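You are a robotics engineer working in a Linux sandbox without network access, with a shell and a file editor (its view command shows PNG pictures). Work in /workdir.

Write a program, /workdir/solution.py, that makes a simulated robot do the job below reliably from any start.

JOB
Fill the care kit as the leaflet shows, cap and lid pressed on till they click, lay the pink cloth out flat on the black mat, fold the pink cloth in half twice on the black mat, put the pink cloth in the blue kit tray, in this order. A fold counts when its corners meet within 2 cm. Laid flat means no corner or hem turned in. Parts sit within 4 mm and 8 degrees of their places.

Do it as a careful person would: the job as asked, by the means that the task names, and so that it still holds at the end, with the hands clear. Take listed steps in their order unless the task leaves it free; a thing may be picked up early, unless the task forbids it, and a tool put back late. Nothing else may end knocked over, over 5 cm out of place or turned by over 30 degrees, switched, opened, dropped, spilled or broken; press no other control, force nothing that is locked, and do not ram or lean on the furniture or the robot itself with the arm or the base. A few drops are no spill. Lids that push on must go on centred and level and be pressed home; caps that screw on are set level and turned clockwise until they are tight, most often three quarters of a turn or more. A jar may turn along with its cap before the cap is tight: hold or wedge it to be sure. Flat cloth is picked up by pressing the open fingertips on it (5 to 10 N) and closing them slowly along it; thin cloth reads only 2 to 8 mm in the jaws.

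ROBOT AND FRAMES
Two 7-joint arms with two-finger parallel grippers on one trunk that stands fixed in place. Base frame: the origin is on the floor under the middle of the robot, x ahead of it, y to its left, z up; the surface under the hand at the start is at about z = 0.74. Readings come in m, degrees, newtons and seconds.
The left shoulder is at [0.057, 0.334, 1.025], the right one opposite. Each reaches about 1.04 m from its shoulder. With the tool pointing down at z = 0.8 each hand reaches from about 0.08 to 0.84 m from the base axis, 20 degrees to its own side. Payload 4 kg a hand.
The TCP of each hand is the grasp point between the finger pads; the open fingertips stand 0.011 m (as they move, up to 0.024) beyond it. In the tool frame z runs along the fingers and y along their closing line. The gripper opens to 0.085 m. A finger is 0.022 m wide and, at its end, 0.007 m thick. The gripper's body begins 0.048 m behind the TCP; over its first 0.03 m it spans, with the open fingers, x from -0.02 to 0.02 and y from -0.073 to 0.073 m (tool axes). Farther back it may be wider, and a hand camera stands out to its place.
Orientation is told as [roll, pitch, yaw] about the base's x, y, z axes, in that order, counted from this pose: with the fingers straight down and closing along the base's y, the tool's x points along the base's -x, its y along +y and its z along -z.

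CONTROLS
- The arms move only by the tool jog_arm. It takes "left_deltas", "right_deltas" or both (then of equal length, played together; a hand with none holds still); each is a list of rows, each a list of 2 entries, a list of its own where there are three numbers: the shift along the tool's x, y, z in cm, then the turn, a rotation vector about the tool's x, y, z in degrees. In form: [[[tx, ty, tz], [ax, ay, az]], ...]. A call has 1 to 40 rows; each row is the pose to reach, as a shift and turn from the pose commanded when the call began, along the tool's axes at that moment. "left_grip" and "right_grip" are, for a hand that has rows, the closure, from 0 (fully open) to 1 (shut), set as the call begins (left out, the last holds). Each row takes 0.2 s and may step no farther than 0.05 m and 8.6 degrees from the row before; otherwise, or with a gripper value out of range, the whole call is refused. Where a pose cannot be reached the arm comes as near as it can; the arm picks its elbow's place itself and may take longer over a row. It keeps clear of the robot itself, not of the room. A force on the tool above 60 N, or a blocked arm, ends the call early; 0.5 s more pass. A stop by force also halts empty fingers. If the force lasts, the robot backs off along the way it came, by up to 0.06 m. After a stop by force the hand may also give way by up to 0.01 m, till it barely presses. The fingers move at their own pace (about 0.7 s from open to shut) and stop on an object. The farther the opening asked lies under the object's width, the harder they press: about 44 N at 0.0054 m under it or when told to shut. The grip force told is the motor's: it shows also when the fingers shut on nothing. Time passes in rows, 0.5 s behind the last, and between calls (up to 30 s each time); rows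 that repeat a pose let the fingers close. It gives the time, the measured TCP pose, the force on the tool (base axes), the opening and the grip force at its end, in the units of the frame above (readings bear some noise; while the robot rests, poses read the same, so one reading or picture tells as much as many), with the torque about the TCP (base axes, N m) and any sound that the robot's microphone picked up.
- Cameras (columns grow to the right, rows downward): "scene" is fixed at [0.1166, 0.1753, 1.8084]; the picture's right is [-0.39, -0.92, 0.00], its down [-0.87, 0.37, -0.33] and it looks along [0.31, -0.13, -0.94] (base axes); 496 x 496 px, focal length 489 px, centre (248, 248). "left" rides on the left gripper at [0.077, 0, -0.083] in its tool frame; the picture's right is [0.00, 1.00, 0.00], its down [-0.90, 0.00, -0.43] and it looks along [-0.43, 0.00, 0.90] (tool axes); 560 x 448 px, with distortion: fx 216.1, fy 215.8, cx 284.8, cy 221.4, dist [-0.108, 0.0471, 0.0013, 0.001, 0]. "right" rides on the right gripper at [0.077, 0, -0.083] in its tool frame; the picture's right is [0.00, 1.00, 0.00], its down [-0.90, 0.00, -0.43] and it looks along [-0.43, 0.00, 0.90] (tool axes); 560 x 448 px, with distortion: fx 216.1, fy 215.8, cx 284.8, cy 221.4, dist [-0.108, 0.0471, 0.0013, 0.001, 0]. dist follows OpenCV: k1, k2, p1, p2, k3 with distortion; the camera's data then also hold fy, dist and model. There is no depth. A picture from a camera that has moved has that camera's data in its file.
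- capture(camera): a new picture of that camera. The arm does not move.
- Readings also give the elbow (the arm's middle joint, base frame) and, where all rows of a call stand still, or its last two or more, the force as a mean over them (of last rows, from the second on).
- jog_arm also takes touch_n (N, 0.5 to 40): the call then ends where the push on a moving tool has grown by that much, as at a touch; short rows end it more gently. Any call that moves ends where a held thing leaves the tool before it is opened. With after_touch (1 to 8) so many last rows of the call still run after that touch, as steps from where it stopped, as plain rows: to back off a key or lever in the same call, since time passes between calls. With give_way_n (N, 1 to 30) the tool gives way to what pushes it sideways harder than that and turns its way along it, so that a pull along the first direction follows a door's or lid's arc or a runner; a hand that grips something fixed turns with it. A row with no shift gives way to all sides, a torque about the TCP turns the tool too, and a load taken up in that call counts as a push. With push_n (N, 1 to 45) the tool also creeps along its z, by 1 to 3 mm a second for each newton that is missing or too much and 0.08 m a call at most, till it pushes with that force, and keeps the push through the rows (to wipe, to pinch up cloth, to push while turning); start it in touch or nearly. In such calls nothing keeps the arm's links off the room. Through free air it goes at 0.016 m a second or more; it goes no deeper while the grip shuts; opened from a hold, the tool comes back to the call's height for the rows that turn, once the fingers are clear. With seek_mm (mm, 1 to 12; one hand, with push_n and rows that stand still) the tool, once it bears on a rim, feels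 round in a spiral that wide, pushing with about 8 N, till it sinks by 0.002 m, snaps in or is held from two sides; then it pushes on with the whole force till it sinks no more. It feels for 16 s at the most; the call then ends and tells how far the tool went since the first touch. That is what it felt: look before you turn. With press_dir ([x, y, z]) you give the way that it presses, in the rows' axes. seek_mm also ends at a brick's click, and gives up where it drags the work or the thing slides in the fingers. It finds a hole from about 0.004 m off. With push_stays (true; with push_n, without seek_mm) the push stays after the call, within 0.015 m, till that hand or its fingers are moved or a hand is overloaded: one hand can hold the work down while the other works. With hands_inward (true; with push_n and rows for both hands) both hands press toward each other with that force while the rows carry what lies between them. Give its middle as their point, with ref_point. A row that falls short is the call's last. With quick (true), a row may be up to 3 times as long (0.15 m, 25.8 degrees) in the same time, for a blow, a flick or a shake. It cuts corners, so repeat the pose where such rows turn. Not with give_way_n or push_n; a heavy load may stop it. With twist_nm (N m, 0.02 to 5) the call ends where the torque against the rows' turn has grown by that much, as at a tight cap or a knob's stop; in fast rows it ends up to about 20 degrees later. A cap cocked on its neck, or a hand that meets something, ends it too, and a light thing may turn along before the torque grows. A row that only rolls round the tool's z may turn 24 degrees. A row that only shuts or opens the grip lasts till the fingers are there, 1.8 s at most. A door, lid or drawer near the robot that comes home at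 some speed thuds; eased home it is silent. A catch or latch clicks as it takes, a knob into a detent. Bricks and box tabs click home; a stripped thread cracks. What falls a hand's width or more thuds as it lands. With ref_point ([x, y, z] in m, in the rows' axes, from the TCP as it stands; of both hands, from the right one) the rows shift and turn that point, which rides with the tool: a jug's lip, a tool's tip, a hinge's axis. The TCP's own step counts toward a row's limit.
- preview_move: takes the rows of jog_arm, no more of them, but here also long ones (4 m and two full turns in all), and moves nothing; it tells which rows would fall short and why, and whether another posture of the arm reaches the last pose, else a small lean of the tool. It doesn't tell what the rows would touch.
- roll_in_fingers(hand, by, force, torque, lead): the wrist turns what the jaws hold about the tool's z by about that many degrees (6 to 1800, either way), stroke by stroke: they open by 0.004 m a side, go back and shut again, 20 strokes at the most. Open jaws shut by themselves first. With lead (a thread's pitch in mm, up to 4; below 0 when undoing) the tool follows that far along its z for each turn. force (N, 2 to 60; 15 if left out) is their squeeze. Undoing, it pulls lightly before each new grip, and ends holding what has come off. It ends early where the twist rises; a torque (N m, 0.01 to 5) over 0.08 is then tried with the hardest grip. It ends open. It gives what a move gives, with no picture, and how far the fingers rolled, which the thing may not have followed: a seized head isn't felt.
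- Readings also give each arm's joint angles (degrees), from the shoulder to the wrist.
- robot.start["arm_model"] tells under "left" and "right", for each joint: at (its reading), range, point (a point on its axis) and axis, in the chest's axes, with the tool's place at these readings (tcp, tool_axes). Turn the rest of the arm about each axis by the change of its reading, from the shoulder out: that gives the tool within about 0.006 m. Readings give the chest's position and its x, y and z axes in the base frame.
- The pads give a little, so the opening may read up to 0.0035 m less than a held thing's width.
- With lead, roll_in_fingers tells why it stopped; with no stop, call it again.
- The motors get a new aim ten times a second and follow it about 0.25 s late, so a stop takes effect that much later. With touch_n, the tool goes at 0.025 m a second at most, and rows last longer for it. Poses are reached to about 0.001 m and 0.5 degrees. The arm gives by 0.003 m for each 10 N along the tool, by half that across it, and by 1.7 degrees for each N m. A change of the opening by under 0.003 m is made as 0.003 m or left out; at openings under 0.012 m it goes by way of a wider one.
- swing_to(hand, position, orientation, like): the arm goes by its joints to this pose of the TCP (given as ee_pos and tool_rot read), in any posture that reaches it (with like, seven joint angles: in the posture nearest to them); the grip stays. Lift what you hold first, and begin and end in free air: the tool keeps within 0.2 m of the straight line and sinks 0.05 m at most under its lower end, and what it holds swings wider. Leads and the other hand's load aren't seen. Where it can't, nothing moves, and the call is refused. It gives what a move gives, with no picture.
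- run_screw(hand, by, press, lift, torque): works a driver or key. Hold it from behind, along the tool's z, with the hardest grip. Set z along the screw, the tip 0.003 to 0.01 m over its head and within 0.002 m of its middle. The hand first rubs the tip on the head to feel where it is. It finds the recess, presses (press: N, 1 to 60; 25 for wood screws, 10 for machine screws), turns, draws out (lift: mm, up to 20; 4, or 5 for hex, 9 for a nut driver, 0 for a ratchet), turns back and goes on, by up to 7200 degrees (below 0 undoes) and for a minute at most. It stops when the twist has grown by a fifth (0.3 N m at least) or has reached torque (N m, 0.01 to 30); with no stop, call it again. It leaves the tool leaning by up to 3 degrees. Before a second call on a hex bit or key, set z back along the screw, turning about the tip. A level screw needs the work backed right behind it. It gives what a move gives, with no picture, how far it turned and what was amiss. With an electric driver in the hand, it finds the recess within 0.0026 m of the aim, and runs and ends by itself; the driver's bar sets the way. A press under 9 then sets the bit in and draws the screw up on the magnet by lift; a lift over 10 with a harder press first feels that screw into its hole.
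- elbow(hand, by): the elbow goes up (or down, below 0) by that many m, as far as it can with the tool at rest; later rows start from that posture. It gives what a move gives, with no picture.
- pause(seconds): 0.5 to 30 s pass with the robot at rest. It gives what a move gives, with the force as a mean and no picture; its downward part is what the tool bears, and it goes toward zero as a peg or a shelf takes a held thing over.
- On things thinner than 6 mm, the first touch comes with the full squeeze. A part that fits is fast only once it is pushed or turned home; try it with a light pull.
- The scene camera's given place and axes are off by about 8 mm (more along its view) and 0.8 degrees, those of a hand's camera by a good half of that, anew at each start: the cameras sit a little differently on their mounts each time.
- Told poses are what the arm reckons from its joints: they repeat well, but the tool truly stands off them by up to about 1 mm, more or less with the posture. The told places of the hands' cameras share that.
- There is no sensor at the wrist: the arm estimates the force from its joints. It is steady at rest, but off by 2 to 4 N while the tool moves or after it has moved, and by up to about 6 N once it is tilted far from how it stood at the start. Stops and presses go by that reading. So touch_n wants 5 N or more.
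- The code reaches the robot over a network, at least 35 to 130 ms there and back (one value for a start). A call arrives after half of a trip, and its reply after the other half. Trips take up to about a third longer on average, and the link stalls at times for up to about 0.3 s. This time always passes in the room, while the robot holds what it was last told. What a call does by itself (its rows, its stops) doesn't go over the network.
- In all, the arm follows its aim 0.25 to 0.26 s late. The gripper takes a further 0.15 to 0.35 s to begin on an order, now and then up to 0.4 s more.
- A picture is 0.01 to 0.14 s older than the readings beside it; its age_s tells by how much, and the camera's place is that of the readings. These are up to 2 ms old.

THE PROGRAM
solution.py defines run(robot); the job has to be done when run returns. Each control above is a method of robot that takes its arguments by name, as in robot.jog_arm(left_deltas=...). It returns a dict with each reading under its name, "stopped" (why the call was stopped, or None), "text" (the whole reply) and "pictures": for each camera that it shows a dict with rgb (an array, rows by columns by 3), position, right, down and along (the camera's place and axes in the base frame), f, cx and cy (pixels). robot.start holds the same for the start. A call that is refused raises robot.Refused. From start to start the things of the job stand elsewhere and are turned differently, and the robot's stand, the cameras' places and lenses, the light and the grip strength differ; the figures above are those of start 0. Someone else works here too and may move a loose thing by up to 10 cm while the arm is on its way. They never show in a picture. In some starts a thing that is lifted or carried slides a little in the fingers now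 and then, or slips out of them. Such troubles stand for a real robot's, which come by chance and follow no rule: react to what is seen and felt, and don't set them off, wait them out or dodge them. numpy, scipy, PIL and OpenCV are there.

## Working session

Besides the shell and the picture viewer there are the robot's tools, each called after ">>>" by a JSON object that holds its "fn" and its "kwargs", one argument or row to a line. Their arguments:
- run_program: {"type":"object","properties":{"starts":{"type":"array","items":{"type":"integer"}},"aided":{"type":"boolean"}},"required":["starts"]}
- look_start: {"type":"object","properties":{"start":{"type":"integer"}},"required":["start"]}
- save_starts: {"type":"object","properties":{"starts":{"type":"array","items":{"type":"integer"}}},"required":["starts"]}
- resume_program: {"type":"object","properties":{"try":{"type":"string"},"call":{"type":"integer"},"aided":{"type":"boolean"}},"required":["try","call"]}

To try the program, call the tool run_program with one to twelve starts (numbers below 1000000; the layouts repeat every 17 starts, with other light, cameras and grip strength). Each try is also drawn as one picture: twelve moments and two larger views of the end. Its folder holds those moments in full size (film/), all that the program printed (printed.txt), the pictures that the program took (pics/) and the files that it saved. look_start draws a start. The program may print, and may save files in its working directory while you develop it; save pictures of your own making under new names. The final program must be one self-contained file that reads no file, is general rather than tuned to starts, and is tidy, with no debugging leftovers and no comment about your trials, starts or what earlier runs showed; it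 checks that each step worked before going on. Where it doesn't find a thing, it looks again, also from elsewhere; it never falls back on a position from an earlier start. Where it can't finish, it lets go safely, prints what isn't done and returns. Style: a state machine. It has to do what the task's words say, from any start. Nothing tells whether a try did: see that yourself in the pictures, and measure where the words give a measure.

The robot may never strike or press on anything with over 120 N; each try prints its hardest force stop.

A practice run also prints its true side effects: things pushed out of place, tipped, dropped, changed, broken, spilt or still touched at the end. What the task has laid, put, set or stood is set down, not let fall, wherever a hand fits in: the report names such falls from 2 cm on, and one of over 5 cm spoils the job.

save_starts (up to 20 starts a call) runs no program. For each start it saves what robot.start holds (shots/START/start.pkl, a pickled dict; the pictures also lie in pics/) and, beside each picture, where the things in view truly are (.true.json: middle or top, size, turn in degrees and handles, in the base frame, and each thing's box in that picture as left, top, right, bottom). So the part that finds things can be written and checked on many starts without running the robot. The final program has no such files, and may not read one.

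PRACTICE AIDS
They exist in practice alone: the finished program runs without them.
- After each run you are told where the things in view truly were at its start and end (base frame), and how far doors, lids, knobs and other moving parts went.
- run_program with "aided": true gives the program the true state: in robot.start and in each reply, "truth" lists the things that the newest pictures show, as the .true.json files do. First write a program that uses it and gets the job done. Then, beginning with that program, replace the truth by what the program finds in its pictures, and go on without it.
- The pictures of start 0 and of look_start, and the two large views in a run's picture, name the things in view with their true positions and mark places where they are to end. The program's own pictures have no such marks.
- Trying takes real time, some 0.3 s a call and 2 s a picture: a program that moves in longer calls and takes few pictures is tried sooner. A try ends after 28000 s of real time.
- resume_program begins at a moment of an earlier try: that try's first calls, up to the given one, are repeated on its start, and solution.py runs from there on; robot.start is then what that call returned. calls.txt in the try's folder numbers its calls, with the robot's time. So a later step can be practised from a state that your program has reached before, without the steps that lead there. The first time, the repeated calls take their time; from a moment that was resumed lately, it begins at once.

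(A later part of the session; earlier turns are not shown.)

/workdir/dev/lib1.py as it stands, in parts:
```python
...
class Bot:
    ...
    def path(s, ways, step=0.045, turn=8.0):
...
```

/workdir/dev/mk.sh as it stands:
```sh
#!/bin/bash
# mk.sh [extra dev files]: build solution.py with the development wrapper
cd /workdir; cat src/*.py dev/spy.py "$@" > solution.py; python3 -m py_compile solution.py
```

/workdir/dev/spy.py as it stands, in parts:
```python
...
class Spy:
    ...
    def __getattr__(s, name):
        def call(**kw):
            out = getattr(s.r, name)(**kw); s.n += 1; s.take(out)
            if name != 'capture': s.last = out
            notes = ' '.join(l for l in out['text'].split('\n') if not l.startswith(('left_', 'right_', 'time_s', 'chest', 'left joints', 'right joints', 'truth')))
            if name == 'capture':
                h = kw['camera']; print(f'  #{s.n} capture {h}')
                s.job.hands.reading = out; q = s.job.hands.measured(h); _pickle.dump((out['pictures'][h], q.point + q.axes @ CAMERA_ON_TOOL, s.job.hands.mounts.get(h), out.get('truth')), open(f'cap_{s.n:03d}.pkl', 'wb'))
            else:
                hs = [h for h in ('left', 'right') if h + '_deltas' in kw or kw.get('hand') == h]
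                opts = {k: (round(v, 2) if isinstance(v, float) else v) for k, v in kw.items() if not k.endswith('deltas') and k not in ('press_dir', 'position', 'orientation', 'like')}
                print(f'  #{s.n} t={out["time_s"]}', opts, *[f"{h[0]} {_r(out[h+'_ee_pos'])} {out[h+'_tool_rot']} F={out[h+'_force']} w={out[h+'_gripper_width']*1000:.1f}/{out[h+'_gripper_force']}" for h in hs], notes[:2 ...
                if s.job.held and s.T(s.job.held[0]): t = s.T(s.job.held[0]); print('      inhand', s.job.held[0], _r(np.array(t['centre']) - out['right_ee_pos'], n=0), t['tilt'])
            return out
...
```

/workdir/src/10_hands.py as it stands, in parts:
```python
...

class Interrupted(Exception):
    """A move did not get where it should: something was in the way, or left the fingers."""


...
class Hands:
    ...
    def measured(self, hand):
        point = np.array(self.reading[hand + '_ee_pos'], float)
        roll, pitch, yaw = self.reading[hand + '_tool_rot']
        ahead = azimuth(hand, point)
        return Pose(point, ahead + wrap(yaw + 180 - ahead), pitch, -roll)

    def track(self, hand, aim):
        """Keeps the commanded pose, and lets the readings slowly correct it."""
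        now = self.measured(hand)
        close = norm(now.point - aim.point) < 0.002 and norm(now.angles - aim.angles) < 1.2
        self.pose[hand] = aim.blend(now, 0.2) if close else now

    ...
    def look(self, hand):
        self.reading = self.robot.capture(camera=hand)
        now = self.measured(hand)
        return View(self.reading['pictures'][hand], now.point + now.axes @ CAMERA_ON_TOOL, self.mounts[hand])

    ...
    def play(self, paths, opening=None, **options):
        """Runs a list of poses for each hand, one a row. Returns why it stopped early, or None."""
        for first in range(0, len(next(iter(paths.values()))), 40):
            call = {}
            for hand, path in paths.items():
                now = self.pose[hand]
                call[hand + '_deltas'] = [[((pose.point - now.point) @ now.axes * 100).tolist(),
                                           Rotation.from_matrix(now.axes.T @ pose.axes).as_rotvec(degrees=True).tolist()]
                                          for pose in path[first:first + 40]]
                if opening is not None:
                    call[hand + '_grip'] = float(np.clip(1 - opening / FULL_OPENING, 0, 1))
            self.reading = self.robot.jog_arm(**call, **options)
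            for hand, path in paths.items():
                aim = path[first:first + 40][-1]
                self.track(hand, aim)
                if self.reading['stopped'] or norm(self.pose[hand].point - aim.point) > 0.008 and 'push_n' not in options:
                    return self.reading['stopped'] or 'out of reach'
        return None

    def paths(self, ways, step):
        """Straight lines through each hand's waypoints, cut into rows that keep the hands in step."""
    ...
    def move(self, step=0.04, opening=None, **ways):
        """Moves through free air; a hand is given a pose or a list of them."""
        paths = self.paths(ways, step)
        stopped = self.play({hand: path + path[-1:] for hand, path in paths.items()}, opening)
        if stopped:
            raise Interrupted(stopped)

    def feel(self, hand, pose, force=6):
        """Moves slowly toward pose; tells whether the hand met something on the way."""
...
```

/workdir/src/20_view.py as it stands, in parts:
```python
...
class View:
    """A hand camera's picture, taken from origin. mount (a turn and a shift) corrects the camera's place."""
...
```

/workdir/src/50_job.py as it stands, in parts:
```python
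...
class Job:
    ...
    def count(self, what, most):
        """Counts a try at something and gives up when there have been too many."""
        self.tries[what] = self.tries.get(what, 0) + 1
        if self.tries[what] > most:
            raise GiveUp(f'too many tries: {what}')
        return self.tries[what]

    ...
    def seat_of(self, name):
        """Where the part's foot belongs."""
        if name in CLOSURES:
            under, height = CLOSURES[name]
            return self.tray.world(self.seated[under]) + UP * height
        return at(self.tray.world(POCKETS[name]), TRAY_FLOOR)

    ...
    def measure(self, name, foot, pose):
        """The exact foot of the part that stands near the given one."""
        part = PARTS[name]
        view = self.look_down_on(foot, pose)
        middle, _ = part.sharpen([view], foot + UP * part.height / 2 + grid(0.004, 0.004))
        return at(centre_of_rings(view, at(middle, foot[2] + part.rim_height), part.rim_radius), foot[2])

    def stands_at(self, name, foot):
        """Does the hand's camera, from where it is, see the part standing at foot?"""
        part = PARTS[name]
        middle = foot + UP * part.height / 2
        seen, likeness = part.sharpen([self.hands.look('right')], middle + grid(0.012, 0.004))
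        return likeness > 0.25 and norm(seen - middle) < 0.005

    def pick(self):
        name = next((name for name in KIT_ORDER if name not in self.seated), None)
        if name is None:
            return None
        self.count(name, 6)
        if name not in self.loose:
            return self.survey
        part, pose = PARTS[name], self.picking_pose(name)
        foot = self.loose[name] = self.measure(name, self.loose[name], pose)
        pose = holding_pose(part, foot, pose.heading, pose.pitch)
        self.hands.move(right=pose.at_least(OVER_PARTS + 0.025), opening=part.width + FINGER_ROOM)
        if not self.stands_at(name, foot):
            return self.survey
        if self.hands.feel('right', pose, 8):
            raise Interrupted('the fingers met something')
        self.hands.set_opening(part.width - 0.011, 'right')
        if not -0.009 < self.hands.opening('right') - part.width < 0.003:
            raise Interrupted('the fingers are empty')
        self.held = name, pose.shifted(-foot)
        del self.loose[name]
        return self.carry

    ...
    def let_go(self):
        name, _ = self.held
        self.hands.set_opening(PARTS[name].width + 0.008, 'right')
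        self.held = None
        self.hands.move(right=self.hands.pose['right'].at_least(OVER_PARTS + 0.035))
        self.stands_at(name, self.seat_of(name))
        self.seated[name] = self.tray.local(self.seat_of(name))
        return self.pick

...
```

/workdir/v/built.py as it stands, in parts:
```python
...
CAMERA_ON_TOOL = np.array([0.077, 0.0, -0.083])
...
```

```bash
cd /workdir && python3 - <<'E'
import re
p='src/10_hands.py'; s=open(p).read()
s=s.replace("""        self.reading = self.robot.capture(camera=hand)
        now = self.measured(hand)
        return View(self.reading['pictures'][hand], now.point + now.axes @ CAMERA_ON_TOOL, self.mounts[hand])""",
"""        now = self.measured(hand)
        picture = self.robot.capture(camera=hand)['pictures'][hand]
        return View(picture, now.point + now.axes @ CAMERA_ON_TOOL, self.mounts[hand])""")
open(p,'w').write(s)
p='dev/spy.py'; s=open(p).read()
s=s.replace("s.job.hands.reading = out; ","")
open(p,'w').write(s)
E
dev/mk.sh
```

```text
(no output)
```

>>> {"fn": "run_program", "kwargs": {
  "starts": [0],
  "aided": true
}}

```text
start 0: the program ran to its end; ended at 195 s after 122 calls; force stops 0; side effects: none; picture: runs/031_start0/film.png
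truly, at the start (base frame, m): blue mist bottle middle [0.601, -0.232, 0.784], turned 94.0 degrees; red dust blower middle [0.495, -0.209, 0.784], turned -121.0 degrees; silver polish tin middle [0.441, -0.307, 0.755], turned -40.0 degrees; brown dropper bottle middle [0.391, -0.384, 0.774], turned 151.0 degrees; green swab tube middle [0.347, -0.295, 0.773], turned 128.0 degrees; yellow port brush middle [0.363, -0.202, 0.77], turned -70.0 degrees; orange pump cap middle [0.425, -0.206, 0.754], turned 145.0 degrees; purple tin lid middle [0.556, -0.295, 0.745], turned -92.0 degrees; pink cloth middle [0.764, 0.414, 0.763], its own corners [[0.812, 0.325, 0.758], [0.776, 0.428, 0.74], [0.773, 0.481, 0.758], [0.72, 0.356, 0.741]], 22% lying open; black mat top [0.482, 0.28, 0.74], turned -90.0 degrees; kit case top [0.522, -0.06, 0.744], turned -90.0 degrees; blue kit tray middle [0.475, -0.06, 0.752], turned -90.0 degrees; pocketed middle frame middle [0.497, -0.475, 0.756], turned -90.0 degrees; care kit leaflet middle [0.767, 0.064, 0.873], turned -81.0 degrees; wide parts rest middle [0.497, -0.525, 0.746], turned -90.0 degrees
truly, at the end (base frame, m): blue mist bottle middle [0.399, 0.008, 0.788], turned 119.0 degrees; red dust blower middle [0.396, -0.06, 0.788], turned -117.0 degrees; silver polish tin middle [0.397, -0.124, 0.759], turned -22.0 degrees; brown dropper bottle middle [0.391, -0.384, 0.774], turned 151.0 degrees; green swab tube middle [0.347, -0.295, 0.773], turned 128.0 degrees; yellow port brush middle [0.363, -0.202, 0.77], turned -70.0 degrees; orange pump cap middle [0.425, -0.206, 0.754], turned 145.0 degrees; purple tin lid middle [0.397, -0.124, 0.774], turned -134.0 degrees; pink cloth middle [0.764, 0.414, 0.763], its own corners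 [[0.812, 0.325, 0.758], [0.776, 0.428, 0.74], [0.773, 0.481, 0.758], [0.72, 0.356, 0.741]], 22% lying open; black mat top [0.482, 0.28, 0.74], turned -90.0 degrees; kit case top [0.522, -0.06, 0.744], turned -90.0 degrees; pocketed middle frame middle [0.497, -0.475, 0.756], turned -90.0 degrees; wide parts rest middle [0.497, -0.525, 0.746], turned -90.0 degrees; copper backed screen middle [0.497, -0.575, 0.754], turned -90.0 degrees; black loudspeaker middle [0.455, -0.661, 0.756], turned -90.0 degrees; round vibration motor middle [0.497, -0.661, 0.755], turned -90.0 degrees
seated ['tin', 'blower', 'mist'] {'calibrate': 1, 'tin': 1, 'blower': 1, 'mist': 1, 'lid': 7, 'recover': 1}
```

```bash
cd /workdir && cut -c1-260 runs/031_start0/log.txt | sed -n 1,260p
```

```text
STATE get_ready t=0.0 wall=0
  #1 t=8.0 {'hand': 'left'} l [500.1, 350.1, 1049.7] [0.0, 20.1, -180.0] F=[-1.4, 0.0, -2.9] w=85.1/0.1 
  #2 t=13.4 {'hand': 'right'} r [399.4, -400.5, 1050.3] [-0.2, 20.0, -160.0] F=[1.5, -0.6, 0.0] w=85.1/0.1 
  #3 t=14.2 {'left_grip': 0.0, 'right_grip': 0.0} l [500.1, 350.0, 1049.8] [0.0, 20.0, -180.0] F=[-2.4, 0.9, -1.4] w=85.1/0.0 r [399.6, -400.3, 1050.3] [-0.2, 20.0, -160.0] F=[1.5, -0.5, 0.1] w=85.1/0.1 
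STATE calibrate t=14.2 wall=17
STATE find_tray t=14.2 wall=17
  #4 t=16.5 {} r [462.0, -199.6, 1092.2] [0.0, 12.2, 179.9] F=[0.8, -0.5, -0.5] w=85.1/0.1 
  #5 capture right
    align ([477.8, -60.2], 0.48, [], np.float64(0.88))
  #6 t=19.3 {} r [334.0, -97.6, 886.7] [0.1, -0.1, -139.6] F=[-0.4, -0.4, 2.3] w=85.1/0.0 
  #7 capture right
  #8 t=23.0 {} r [415.2, -104.8, 886.9] [0.0, 0.1, -49.8] F=[-1.5, 0.8, 1.9] w=85.1/0.1 
  #9 capture right
  #10 t=26.8 {} r [334.7, -98.2, 976.7] [0.0, 0.0, -140.0] F=[-0.2, 0.2, 1.0] w=85.1/0.0 
  #11 capture right
  #12 t=30.6 {} r [341.0, -17.2, 886.4] [0.0, 0.0, 130.2] F=[-2.1, 0.3, 1.8] w=85.1/0.1 
  #13 capture right
    align ([474.0, -59.8], 0.04, [-1.5, -6.8, 1.6, 3.9, 3.4, -4.2], np.float64(1.0))
STATE survey t=30.6 wall=49
  #14 t=33.8 {} r [369.1, -159.5, 977.3] [0.0, 8.0, 179.8] F=[-0.1, 0.8, 0.0] w=85.1/0.1 
  #15 capture right
  #16 t=36.0 {} r [560.1, -179.7, 976.8] [0.0, 7.9, 179.8] F=[-0.3, -0.9, 0.8] w=85.1/0.1 
  #17 capture right
  #18 t=38.5 {} r [559.8, -399.8, 976.6] [-0.1, 8.0, 179.8] F=[-0.3, 1.4, 1.6] w=85.1/0.0 
  #19 capture right
  #20 t=40.7 {} r [369.5, -399.8, 977.2] [0.0, 8.1, -179.7] F=[1.7, -0.5, 0.5] w=85.1/0.0 
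  #21 capture right
    sharpen ('blower [496.0, -208.5, 784.0] err [1.0, 0.5] z [0.74, 0.828] tilt 0', np.float64(0.82))
    sharpen ('lid [556.7, -295.1, 745.5] err [0.7, -0.1] z [0.74, 0.751] tilt 0', np.float64(0.84))
    sharpen ('mist [601.4, -230.5, 784.5] err [0.4, 1.5] z [0.74, 0.829] tilt 0', np.float64(0.67))
    sharpen ('cap [424.0, -205.8, 754.0] err [-1.0, 0.2] z [0.74, 0.767] tilt 0', np.float64(0.57))
    sharpen ('tin [440.7, -307.8, 755.0] err [-0.3, -0.8] z [0.74, 0.77] tilt 0', np.float64(0.8))
    sharpen ('brush [361.4, -201.1, 770.0] err [-1.6, 0.9] z [0.74, 0.8] tilt 0', np.float64(0.76))
    sharpen ('swab [344.6, -295.1, 773.0] err [-2.4, -0.1] z [0.74, 0.806] tilt 0', np.float64(0.64))
    sharpen ('dropper [390.0, -383.8, 774.0] err [-1.0, 0.2] z [0.74, 0.808] tilt 0', np.float64(0.61))
STATE pick t=40.7 wall=71
    picking_pose ('tin', array([-2.,  0.,  0.]))
  #22 t=45.2 {} r [364.0, -305.6, 874.7] [0.2, -0.1, 178.4] F=[-0.3, -0.9, 0.9] w=85.1/0.1 
  #23 capture right
    sharpen ('tin [440.7, -307.1, 755.0] err [-0.3, -0.1] z [0.74, 0.77] tilt 0', np.float64(0.97))
    centre_of_rings ([440.7, -307.4, 770.0], 'moved', [0.0, -0.2])
    measure tin [440.7, -307.4, 740.0] err [-0.3, -0.4] z [0.74, 0.77] tilt 0
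  #24 t=46.6 {'right_grip': 0.29} r [441.2, -308.0, 875.4] [0.2, -0.2, 178.4] F=[-0.4, 0.1, 1.5] w=60.4/0.2 
  #25 capture right
    sharpen ('tin [438.7, -306.7, 755.0] err [-2.3, 0.3] z [0.74, 0.77] tilt 0', np.float64(0.93))
  #26 t=52.2 {'touch_n': 8} r [440.7, -307.4, 780.5] [0.2, -0.1, 178.4] F=[-0.3, 0.3, 2.2] w=60.4/0.3 
  #27 t=54.0 {'right_grip': 0.61} r [440.9, -307.7, 780.5] [0.2, -0.1, 178.4] F=[-0.3, 0.3, 2.6] w=43.9/40.0 
STATE carry t=54.0 wall=91
  #28 t=56.6 {} r [321.0, -145.9, 890.6] [-0.3, -0.1, -163.5] F=[0.4, -1.0, -0.1] w=43.9/40.4 
      inhand tin [0.0, -0.0, -26.0] 0
  #29 capture right
    align ([473.7, -59.9], 0.04, [], np.float64(1.0))
    centre_of_rings ([395.5, -124.0, 760.0], 'moved', [0.0, -0.4])
  #30 t=58.5 {} r [395.5, -123.8, 820.1] [0.1, 0.3, -163.5] F=[0.4, -0.3, 0.4] w=43.9/40.3 
      inhand tin [1.0, -0.0, -25.0] 0
STATE insert t=58.5 wall=99
  #31 t=61.3 {'touch_n': 6} r [395.7, -123.9, 784.6] [0.0, 0.2, -163.5] F=[-0.1, -0.4, 2.7] w=43.9/40.4 stopped in row 10 (right hand): the force on the tool changed by as much as was asked; the commanded pose now lies on the row's line, as far along as the to
      inhand tin [0.0, -0.0, -26.0] 0
STATE let_go t=61.3 wall=104
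  #32 t=62.5 {'right_grip': 0.39} r [395.7, -123.9, 784.6] [0.0, 0.2, -163.5] F=[0.0, -0.3, 2.1] w=52.5/0.1 
      inhand tin [0.0, -0.0, -26.0] 0
  #33 t=63.9 {} r [395.8, -124.2, 885.4] [0.0, 0.3, -163.5] F=[-0.8, -0.6, -0.7] w=52.5/0.1 
  #34 capture right
    sharpen ('tin [396.2, -125.7, 759.0] err [0.2, -1.7] z [0.744, 0.774] tilt 0', np.float64(0.93))
STATE pick t=63.9 wall=109
    picking_pose ('blower', array([41.,  0.,  0.]))
  #35 t=66.5 {} r [437.6, -259.0, 874.4] [-0.3, 0.1, -139.5] F=[0.8, 0.9, 1.6] w=52.5/0.1 
  #36 capture right
    sharpen ('blower [495.3, -209.2, 784.0] err [0.3, -0.2] z [0.74, 0.828] tilt 0', np.float64(0.99))
    centre_of_rings ([495.3, -208.9, 778.0], 'moved', [0.0, 0.4])
    measure blower [495.3, -208.9, 740.0] err [0.3, 0.1] z [0.74, 0.828] tilt 0
  #37 t=68.0 {'right_grip': 0.33} r [495.6, -208.4, 874.7] [-0.2, 0.0, -139.5] F=[0.0, -0.5, 0.9] w=57.8/0.1 
  #38 capture right
    sharpen ('blower [492.6, -210.2, 784.0] err [-2.4, -1.2] z [0.74, 0.828] tilt 0', np.float64(0.92))
  #39 t=73.3 {'touch_n': 8} r [495.1, -209.2, 786.6] [-0.2, 0.0, -139.5] F=[-0.7, 0.0, 2.2] w=57.8/0.1 
  #40 t=75.5 {'right_grip': 0.65} r [495.0, -209.3, 787.1] [-0.3, 0.0, -139.0] F=[-0.7, 0.6, 2.0] w=34.7/25.8 
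STATE carry t=75.5 wall=129
  #41 t=78.1 {} r [340.1, -112.8, 896.8] [0.0, -0.3, -135.9] F=[0.3, -1.0, 0.9] w=34.7/25.2 
      inhand blower [1.0, -0.0, -3.0] 1
  #42 capture right
    align ([474.1, -59.6], 0.09, [], np.float64(0.98))
    centre_of_rings ([395.9, -59.9, 760.0], 'moved', [0.1, -0.2])
  #43 t=80.1 {} r [396.2, -59.8, 826.8] [0.0, -0.3, -135.9] F=[-0.3, 0.9, 1.4] w=34.7/24.9 
      inhand blower [1.0, 1.0, -3.0] 1
STATE insert t=80.1 wall=143
  #44 t=82.9 {'touch_n': 6} r [395.9, -60.7, 791.2] [0.0, -0.3, -135.9] F=[0.6, 1.1, 3.0] w=34.7/25.4 stopped in row 10 (right hand): the force on the tool changed by as much as was asked; the commanded pose now lies on the row's line, as far along as the tool
      inhand blower [0.0, 1.0, -3.0] 0
STATE let_go t=82.9 wall=149
  #45 t=84.0 {'right_grip': 0.42} r [395.9, -60.7, 791.2] [0.0, -0.3, -135.9] F=[0.9, 1.3, 2.3] w=49.2/0.0 
      inhand blower [0.0, 1.0, -3.0] 0
  #46 t=85.4 {} r [395.2, -60.5, 884.8] [0.1, 0.0, -136.3] F=[0.6, 1.4, 1.1] w=49.2/0.0 
  #47 capture right
    sharpen ('blower [392.5, -63.0, 788.0] err [-3.5, -3.0] z [0.744, 0.832] tilt 0', np.float64(0.89))
STATE pick t=85.4 wall=155
    picking_pose ('mist', array([15.,  0.,  0.]))
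  #48 t=88.4 {} r [526.8, -251.5, 875.4] [-0.1, 0.3, -164.8] F=[0.1, 2.2, 0.4] w=49.2/0.1 
  #49 capture right
    sharpen ('mist [601.4, -231.8, 784.5] err [0.4, 0.2] z [0.74, 0.829] tilt 0', np.float64(0.77))
    centre_of_rings ([601.0, -231.8, 798.0], 'moved', [-0.4, 0.0])
    measure mist [601.0, -231.8, 740.0] err [0.0, 0.2] z [0.74, 0.829] tilt 0
  #50 t=89.8 {'right_grip': 0.46} r [600.6, -231.8, 875.3] [-0.1, 0.2, -164.7] F=[-0.7, -0.4, 1.3] w=46.5/0.1 
  #51 capture right
    sharpen ('mist [598.3, -232.5, 784.5] err [-2.7, -0.5] z [0.74, 0.829] tilt 0', np.float64(0.47))
  #52 t=94.4 {'touch_n': 8} r [600.6, -231.5, 799.7] [0.0, 0.2, -164.7] F=[0.1, 0.0, 3.1] w=46.5/0.1 
  #53 t=95.8 {'right_grip': 0.78} r [600.6, -231.5, 800.0] [-0.1, 0.2, -164.7] F=[0.2, 0.0, 3.5] w=29.7/39.7 
STATE carry t=95.8 wall=173
  #54 t=99.0 {} r [339.7, -41.0, 909.8] [-0.1, 0.0, -140.1] F=[0.0, -0.2, -0.2] w=29.7/40.0 
      inhand mist [0.0, 0.0, -16.0] 0
  #55 capture right
    align ([473.9, -59.5], 0.07, [], np.float64(0.99))
    centre_of_rings ([399.6, 8.2, 760.0], 'moved', [0.0, 0.0])
  #56 t=101.0 {} r [399.5, 8.3, 840.1] [-0.1, 0.0, -140.2] F=[0.1, 0.9, 0.7] w=29.7/39.4 
      inhand mist [1.0, -0.0, -16.0] 0
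STATE insert t=101.0 wall=182
  #57 t=104.0 {'touch_n': 6} r [399.2, 8.2, 804.1] [-0.1, 0.0, -140.2] F=[0.1, 1.0, 2.2] w=29.7/39.0 stopped in row 11 (right hand): the force on the tool changed by as much as was asked; the commanded pose now lies on the row's line, as far along as the tool 
      inhand mist [1.0, -0.0, -15.0] 0
STATE let_go t=104.0 wall=189
  #58 t=105.1 {'right_grip': 0.55} r [399.2, 8.2, 804.1] [-0.1, 0.0, -140.2] F=[0.1, 0.9, 1.8] w=38.3/0.0 
      inhand mist [-0.0, -0.0, -16.0] 0
  #59 t=106.5 {} r [399.9, 8.1, 885.0] [-0.1, 0.0, -140.2] F=[-0.4, 0.1, -0.4] w=38.3/0.0 
  #60 capture right
    sharpen ('mist [384.8, -1.8, 788.5] err [-14.2, -9.8] z [0.744, 0.833] tilt 0', np.float64(0.37))
STATE pick t=106.5 wall=193
    picking_pose ('lid', array([89.,  0.,  0.]))
  #61 t=110.5 {} r [555.3, -372.9, 875.8] [0.1, -0.1, -91.0] F=[-0.5, 0.7, 0.2] w=38.3/0.0 
  #62 capture right
    sharpen ('lid [556.0, -295.8, 745.5] err [-0.0, -0.8] z [0.74, 0.751] tilt 0', np.float64(0.92))
    centre_of_rings ([555.9, -295.2, 751.0], 'moved', [-0.1, 0.6])
    measure lid [555.9, -295.2, 740.0] err [-0.1, -0.2] z [0.74, 0.751] tilt 0
  #63 t=112.0 {'right_grip': 0.28} r [556.0, -294.2, 875.6] [0.1, -0.2, -91.0] F=[0.6, -1.0, 0.8] w=61.1/0.0 
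  #64 capture right
    sharpen ('lid [555.2, -296.5, 745.5] err [-0.8, -1.5] z [0.74, 0.751] tilt 0', np.float64(0.88))
  #65 t=118.4 {'touch_n': 8} r [556.2, -295.1, 764.5] [0.1, -0.1, -91.0] F=[0.1, -0.1, 2.4] w=61.1/0.0 
  #66 t=119.8 {'right_grip': 0.6} r [556.1, -295.1, 764.5] [0.0, -0.1, -91.0] F=[0.1, -0.1, 2.4] w=44.9/41.8 
STATE carry t=119.8 wall=214
  #67 t=122.6 {} r [342.7, -179.3, 874.6] [0.3, -0.2, -133.4] F=[0.8, -0.1, 0.7] w=44.9/40.7 
      inhand lid [0.0, 0.0, -19.0] 0
  #68 capture right
    align ([474.0, -59.8], 0.15, [], np.float64(0.97))
    centre_of_rings ([395.9, -123.7, 774.0], 'moved', [-0.0, 0.0])
  #69 t=124.5 {} r [396.1, -123.2, 818.4] [0.2, 0.1, -133.4] F=[0.0, 1.4, 0.8] w=44.9/41.2 
      inhand lid [1.0, 0.0, -19.0] 0
STATE press_on t=124.5 wall=224
  #70 t=126.8 {'touch_n': 6} r [396.4, -123.6, 793.6] [0.2, 0.1, -133.4] F=[0.3, -0.1, 3.8] w=44.9/41.4 stopped in row 8 (right hand): the force on the tool changed by as much as was asked; the commanded pose now lies on the row's line, as far along as the too
      inhand lid [1.0, -0.0, -19.0] 0
  #71 t=128.6 {'push_n': 20} r [396.4, -123.4, 792.5] [0.2, 0.1, -133.4] F=[-2.8, -2.8, 21.5] w=44.9/41.3 heard: snap
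      inhand lid [1.0, 0.0, -19.0] 0
STATE let_go t=128.6 wall=234
  #72 t=130.2 {'right_grip': 0.38} r [396.3, -123.7, 792.7] [0.2, 0.0, -133.4] F=[0.1, 0.1, 1.1] w=53.5/0.1 
      inhand lid [1.0, -0.0, -19.0] 0
  #73 t=131.6 {} r [396.2, -123.4, 876.9] [0.2, 0.1, -133.4] F=[-0.2, 0.6, -0.2] w=53.5/0.0 
interrupted: out of reach
STATE recover t=131.6 wall=239
  #74 t=132.7 {'right_grip': 0.19} r [396.2, -123.4, 876.8] [0.2, 0.1, -133.4] F=[-0.1, 0.6, -0.2] w=68.6/0.1 
STATE survey t=132.7 wall=241
  #75 t=135.1 {} r [369.5, -160.4, 977.4] [-0.1, 7.7, 179.8] F=[1.3, 0.3, -0.3] w=68.6/0.1 
  #76 capture right
  #77 t=137.3 {} r [560.4, -180.1, 975.8] [-0.1, 7.7, 179.9] F=[-0.4, 0.2, 0.4] w=68.6/0.0 
  #78 capture right
  #79 t=139.7 {} r [560.2, -400.8, 976.5] [-0.2, 7.9, 180.0] F=[-0.8, 1.3, 1.0] w=68.6/0.0 
  #80 capture right
  #81 t=141.9 {} r [369.8, -400.2, 976.3] [-0.1, 8.0, 179.9] F=[1.6, -0.6, 0.8] w=68.6/0.0 
  #82 capture right
    sharpen ('lid [436.6, -191.2, 745.5] err [39.6, -67.2] z [0.768, 0.779] tilt 0', np.float64(0.0))
    sharpen ('cap [424.7, -205.8, 754.0] err [-0.3, 0.2] z [0.74, 0.767] tilt 0', np.float64(0.56))
    sharpen ('brush [360.7, -201.1, 770.0] err [-2.3, 0.9] z [0.74, 0.8] tilt 0', np.float64(0.76))
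    sharpen ('swab [345.4, -295.8, 773.0] err [-1.6, -0.8] z [0.74, 0.806] tilt 0', np.float64(0.67))
    sharpen ('dropper [390.7, -383.8, 774.0] err [-0.3, 0.2] z [0.74, 0.808] tilt 0', np.float64(0.62))
STATE pick t=141.9 wall=258
STATE survey t=141.9 wall=258
  #83 t=145.6 {} r [369.1, -159.2, 976.9] [-0.1, 8.0, 180.0] F=[0.6, 0.0, 0.1] w=68.6/0.2 
  #84 capture right
  #85 t=147.8 {} r [558.9, -180.6, 976.3] [-0.1, 7.8, 180.0] F=[-1.9, 0.4, 0.7] w=68.6/0.1 
  #86 capture right
  #87 t=150.3 {} r [559.5, -400.0, 977.0] [-0.2, 7.9, 180.0] F=[0.4, -0.2, 0.4] w=68.6/0.0 
  #88 capture right
  #89 t=152.5 {} r [369.8, -400.3, 976.9] [-0.1, 8.0, 180.0] F=[1.4, 0.6, -0.3] w=68.6/0.1 
  #90 capture right
    sharpen ('lid [428.6, -199.2, 745.5] err [31.6, -75.2] z [0.768, 0.779] tilt 0', np.float64(0.0))
    sharpen ('cap [425.4, -205.1, 754.0] err [0.4, 0.9] z [0.74, 0.767] tilt 0', np.float64(0.57))
    sharpen ('brush [361.3, -201.1, 770.0] err [-1.7, 0.9] z [0.74, 0.8] tilt 0', np.float64(0.72))
    sharpen ('swab [344.0, -293.8, 773.0] err [-3.0, 1.2] z [0.74, 0.806] tilt 0', np.float64(0.65))
    sharpen ('dropper [390.0, -383.8, 774.0] err [-1.0, 0.2] z [0.74, 0.808] tilt 0', np.float64(0.6))
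STATE pick t=152.5 wall=277
STATE survey t=152.5 wall=277
  #91 t=156.1 {} r [369.2, -159.4, 976.9] [0.0, 7.9, 180.0] F=[0.1, -2.0, 0.7] w=68.6/0.1 
  #92 capture right
  #93 t=158.5 {} r [559.2, -179.7, 976.8] [0.1, 8.1, -179.9] F=[-0.2, 0.2, 0.2] w=68.6/0.0 
  #94 capture right
  #95 t=160.8 {} r [559.3, -399.8, 977.2] [0.0, 8.1, -180.0] F=[0.7, 0.0, 1.1] w=68.6/0.0 
  #96 capture right
  #97 t=163.1 {} r [369.4, -399.7, 977.0] [0.1, 8.1, -180.0] F=[1.8, 0.9, 1.3] w=68.6/0.0 
  #98 capture right
    sharpen ('lid [428.6, -199.2, 745.5] err [31.6, -75.2] z [0.768, 0.779] tilt 0', np.float64(0.0))
    sharpen ('cap [425.4, -205.1, 754.0] err [0.4, 0.9] z [0.74, 0.767] tilt 0', np.float64(0.55))
    sharpen ('brush [361.4, -201.1, 770.0] err [-1.6, 0.9] z [0.74, 0.8] tilt 0', np.float64(0.73))
    sharpen ('swab [344.7, -295.8, 773.0] err [-2.3, -0.8] z [0.74, 0.806] tilt 0', np.float64(0.66))
    sharpen ('dropper [390.0, -384.5, 774.0] err [-1.0, -0.5] z [0.74, 0.808] tilt 0', np.float64(0.61))
STATE pick t=163.1 wall=294
STATE survey t=163.1 wall=294
  #99 t=166.6 {} r [369.3, -159.2, 977.1] [0.1, 8.1, -179.9] F=[0.5, -1.8, 0.8] w=68.6/0.0 
  #100 capture right
  #101 t=168.7 {} r [559.4, -180.3, 976.8] [0.1, 8.0, -179.9] F=[-1.0, 0.2, 0.4] w=68.6/0.0 
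  #102 capture right
  #103 t=171.1 {} r [559.3, -400.2, 976.9] [0.0, 8.1, -179.9] F=[0.9, 0.2, 0.1] w=68.6/0.1 
  #104 capture right
  #105 t=173.4 {} r [369.3, -399.2, 977.3] [0.1, 8.1, -179.9] F=[3.0, -0.2, 0.3] w=68.6/0.1 
  #106 capture right
    sharpen ('lid [436.6, -191.2, 745.5] err [39.6, -67.2] z [0.768, 0.779] tilt 0', np.float64(0.0))
    sharpen ('cap [425.4, -205.1, 754.0] err [0.4, 0.9] z [0.74, 0.767] tilt 0', np.float64(0.56))
    sharpen ('brush [360.7, -201.1, 770.0] err [-2.3, 0.9] z [0.74, 0.8] tilt 0', np.float64(0.74))
    sharpen ('swab [345.3, -295.1, 773.0] err [-1.7, -0.1] z [0.74, 0.806] tilt 0', np.float64(0.67))
    sharpen ('dropper [390.0, -383.8, 774.0] err [-1.0, 0.2] z [0.74, 0.808] tilt 0', np.float64(0.6))
STATE pick t=173.4 wall=313
STATE survey t=173.4 wall=313
  #107 t=177.0 {} r [369.7, -159.3, 977.1] [0.1, 8.1, -179.9] F=[0.5, -1.3, 0.7] w=68.6/0.0 
  #108 capture right
  #109 t=179.2 {} r [559.6, -180.5, 976.3] [0.0, 7.8, -179.9] F=[0.2, 0.0, 0.7] w=68.6/0.2 
  #110 capture right
  #111 t=181.6 {} r [559.0, -400.1, 976.6] [-0.1, 7.9, -179.9] F=[-0.4, 0.3, 0.1] w=68.6/0.2 
  #112 capture right
  #113 t=183.8 {} r [369.1, -398.9, 976.5] [0.0, 8.0, -179.9] F=[0.5, 0.4, 0.3] w=68.6/0.0 
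  #114 capture right
    sharpen ('lid [428.6, -247.2, 745.5] err [31.6, -123.2] z [0.768, 0.779] tilt 0', np.float64(0.0))
    sharpen ('cap [424.7, -205.1, 754.0] err [-0.3, 0.9] z [0.74, 0.767] tilt 0', np.float64(0.55))
    sharpen ('brush [360.7, -201.1, 770.0] err [-2.3, 0.9] z [0.74, 0.8] tilt 0', np.float64(0.75))
    sharpen ('swab [344.7, -295.1, 773.0] err [-2.3, -0.1] z [0.74, 0.806] tilt 0', np.float64(0.66))
    sharpen ('dropper [390.0, -383.8, 774.0] err [-1.0, 0.2] z [0.74, 0.808] tilt 0', np.float64(0.62))
STATE pick t=183.8 wall=328
STATE survey t=183.8 wall=328
  #115 t=187.4 {} r [369.0, -159.7, 977.0] [0.1, 7.9, -179.9] F=[0.5, -0.8, 0.2] w=68.6/0.0 
  #116 capture right
  #117 t=189.6 {} r [559.9, -180.1, 976.5] [0.0, 7.8, -179.9] F=[-0.7, 0.0, 0.1] w=68.6/0.0 
  #118 capture right
  #119 t=192.1 {} r [558.6, -400.3, 977.1] [-0.1, 7.9, -179.9] F=[1.8, 0.4, 1.2] w=68.6/0.1 
  #120 capture right
  #121 t=194.5 {} r [369.3, -399.4, 976.7] [0.0, 7.9, -179.9] F=[1.7, 0.3, 0.0] w=68.6/0.0 
  #122 capture right
    sharpen ('lid [428.6, -247.2, 745.5] err [31.6, -123.2] z [0.768, 0.779] tilt 0', np.float64(0.0))
    sharpen ('cap [425.4, -205.8, 754.0] err [0.4, 0.2] z [0.74, 0.767] tilt 0', np.float64(0.54))
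    sharpen ('brush [361.4, -201.8, 770.0] err [-1.6, 0.2] z [0.74, 0.8] tilt 0', np.float64(0.74))
    sharpen ('swab [344.6, -295.1, 773.0] err [-2.4, -0.1] z [0.74, 0.806] tilt 0', np.float64(0.66))
    sharpen ('dropper [390.7, -383.8, 774.0] err [-0.3, 0.2] z [0.74, 0.808] tilt 0', np.float64(0.61))
STATE pick t=194.5 wall=345
Not done: too many tries: lid
```

```bash
cd /workdir && ls runs | tail -30; ls runs/031_start0 | head; sed -n 68,76p runs/031_start0/calls.txt | cut -c1-400; grep -n -A6 "push_n" runs/028_start7/log.txt | cut -c1-220 | head -60
```

```text
021_start16
022_start16
023_start16
024_start16
025_start16
026_start16
027_start0
027_start1
027_start12
027_start13
027_start2
027_start4
027_start5
027_start8
028_start0
028_start7
028_start8
029_start1
029_start2
030_start0
030_start1
030_start12
030_start13
030_start2
030_start3
030_start4
030_start5
030_start6
030_start9
031_start0
calls.txt
cap_005.pkl
cap_007.pkl
cap_009.pkl
cap_011.pkl
cap_013.pkl
cap_015.pkl
cap_017.pkl
cap_019.pkl
cap_021.pkl
68 122.7 s capture
69 124.5 s jog_arm
70 126.8 s jog_arm
71 128.6 s jog_arm
72 130.2 s jog_arm
73 131.6 s jog_arm
74 132.7 s jog_arm
75 135.1 s jog_arm
76 135.2 s capture
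273:  #155 t=221.6 {'push_n': 30} r [398.8, -121.5, 785.1] [0.9, 0.0, -133.2] F=[-5.5, -1.7, 29.9] w=44.8/22.1 
274-STATE let_go t=221.6 wall=351
275-  #156 t=223.4 {'right_grip': 0.38} r [399.6, -121.3, 785.1] [0.9, 0.0, -133.2] F=[1.4, 1.4, 0.0] w=53.6/0.0 
276-  #157 t=225.2 {} r [343.9, -180.4, 862.9] [-0.8, -0.5, -133.2] F=[0.0, -0.6, -0.5] w=53.6/0.1 
277-  #158 capture right
278-    sharpen ('lid [399.4, -122.3, 771.5] err [1.4, 0.7] z [0.768, 0.779] tilt 0', np.float64(0.78))
279-    centre_of_rings ([398.3, -122.6, 777.0], 'moved', [-1.1, -0.3])
--
309:  #177 t=252.3 {'push_n': 30} r [402.3, 10.5, 837.7] [0.2, 0.3, -140.1] F=[-3.7, -3.4, 27.0] w=22.4/29.3 heard: snap
310-STATE let_go t=252.3 wall=410
311-  #178 t=253.9 {'right_grip': 0.64} r [402.5, 10.6, 836.6] [0.2, 0.3, -140.1] F=[0.1, -0.7, 0.7] w=30.8/0.1 
312-  #179 t=255.3 {} r [340.8, -43.5, 862.8] [-0.1, -0.6, -140.1] F=[-0.3, 0.6, -0.5] w=30.8/0.1 
313-  #180 capture right
314-    sharpen ('cap [403.6, 10.8, 822.0] err [2.6, 2.8] z [0.81, 0.838] tilt 0', np.float64(0.87))
315-    centre_of_rings ([401.8, 9.9, 836.0], 'moved', [-1.8, -0.9])
--
344:  #198 t=283.2 {'push_n': 12, 'seek_mm': 4} r [350.2, -115.5, 787.8] [0.4, -0.2, -168.5] F=[-1.2, -0.1, 1.6] w=27.2/29.0 the right tool went since the first touch: [0.0019, -0.0017, -0.0139] stopped in row 3 (right h
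345-STATE let_go t=283.2 wall=475
346-  #199 t=284.7 {'right_grip': 0.59} r [350.2, -115.5, 787.8] [0.4, -0.3, -168.5] F=[-0.8, 0.0, 0.2] w=34.8/0.1 
347-  #200 t=286.3 {} r [272.6, -130.4, 874.9] [0.2, 0.3, -168.2] F=[-0.6, 0.2, -0.8] w=34.8/0.1 
348-  #201 capture right
349-    sharpen ('brush [343.6, -119.2, 774.0] err [-4.4, -3.2] z [0.744, 0.804] tilt 0', np.float64(0.52))
350-    centre_of_rings ([348.5, -115.8, 798.0], 'moved', [4.9, 3.4])
--
382:  #222 t=316.9 {'push_n': 12, 'seek_mm': 4} r [350.9, -51.5, 804.7] [0.0, 0.1, -171.1] F=[0.3, 0.8, 0.7] w=18.8/29.2 the right tool went since the first touch: [0.0005, -0.0015, -0.0139] stopped in row 3 (right hand)
383-STATE let_go t=316.9 wall=550
384-  #223 t=318.1 {'right_grip': 0.68} r [350.9, -51.5, 804.7] [0.0, 0.1, -171.1] F=[0.3, 1.0, 0.1] w=27.6/0.2 
385-  #224 t=319.5 {} r [274.3, -61.7, 875.1] [0.0, 0.4, -171.1] F=[-0.1, -0.4, -0.5] w=27.6/0.1 
386-  #225 capture right
387-    sharpen ('swab [349.8, -48.8, 777.0] err [0.8, 3.2] z [0.744, 0.81] tilt 0', np.float64(0.59))
388-    centre_of_rings ([350.0, -50.9, 810.0], 'moved', [0.2, -2.1])
```

```bash
cd /workdir && python3 - <<'E'
p='src/10_hands.py'; s=open(p).read()
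s=s.replace("""        paths = self.paths(ways, step)
        stopped = self.play({hand: path + path[-1:] for hand, path in paths.items()}, opening)
        if stopped:
""","""        paths = self.paths(ways, step)
        stopped = self.play({hand: path + path[-1:] for hand, path in paths.items()}, opening)
        if stopped == SHORT:  # after a press the arm's aim lies deeper than its readings
            stopped = self.play(self.paths({hand: path[-1] for hand, path in paths.items()}, step), opening)
        if stopped:
""")
s=s.replace("or 'out of reach'","or SHORT")
s=s.replace('''class Interrupted(Exception):''','''SHORT = 'the hand fell short'


class Interrupted(Exception):''')
open(p,'w').write(s)
p='src/50_job.py'; s=open(p).read()
s=s.replace("""        self.stands_at(name, self.seat_of(name))
""","""        self.stands_at(name, self.seat_of(name))
        self.measure(name, self.seat_of(name), self.hands.pose['right'])
""")
s=s.replace("self.count(name, 6)","self.count(name, 3)")
open(p,'w').write(s)
E
dev/mk.sh
```

```text
(no output)
```

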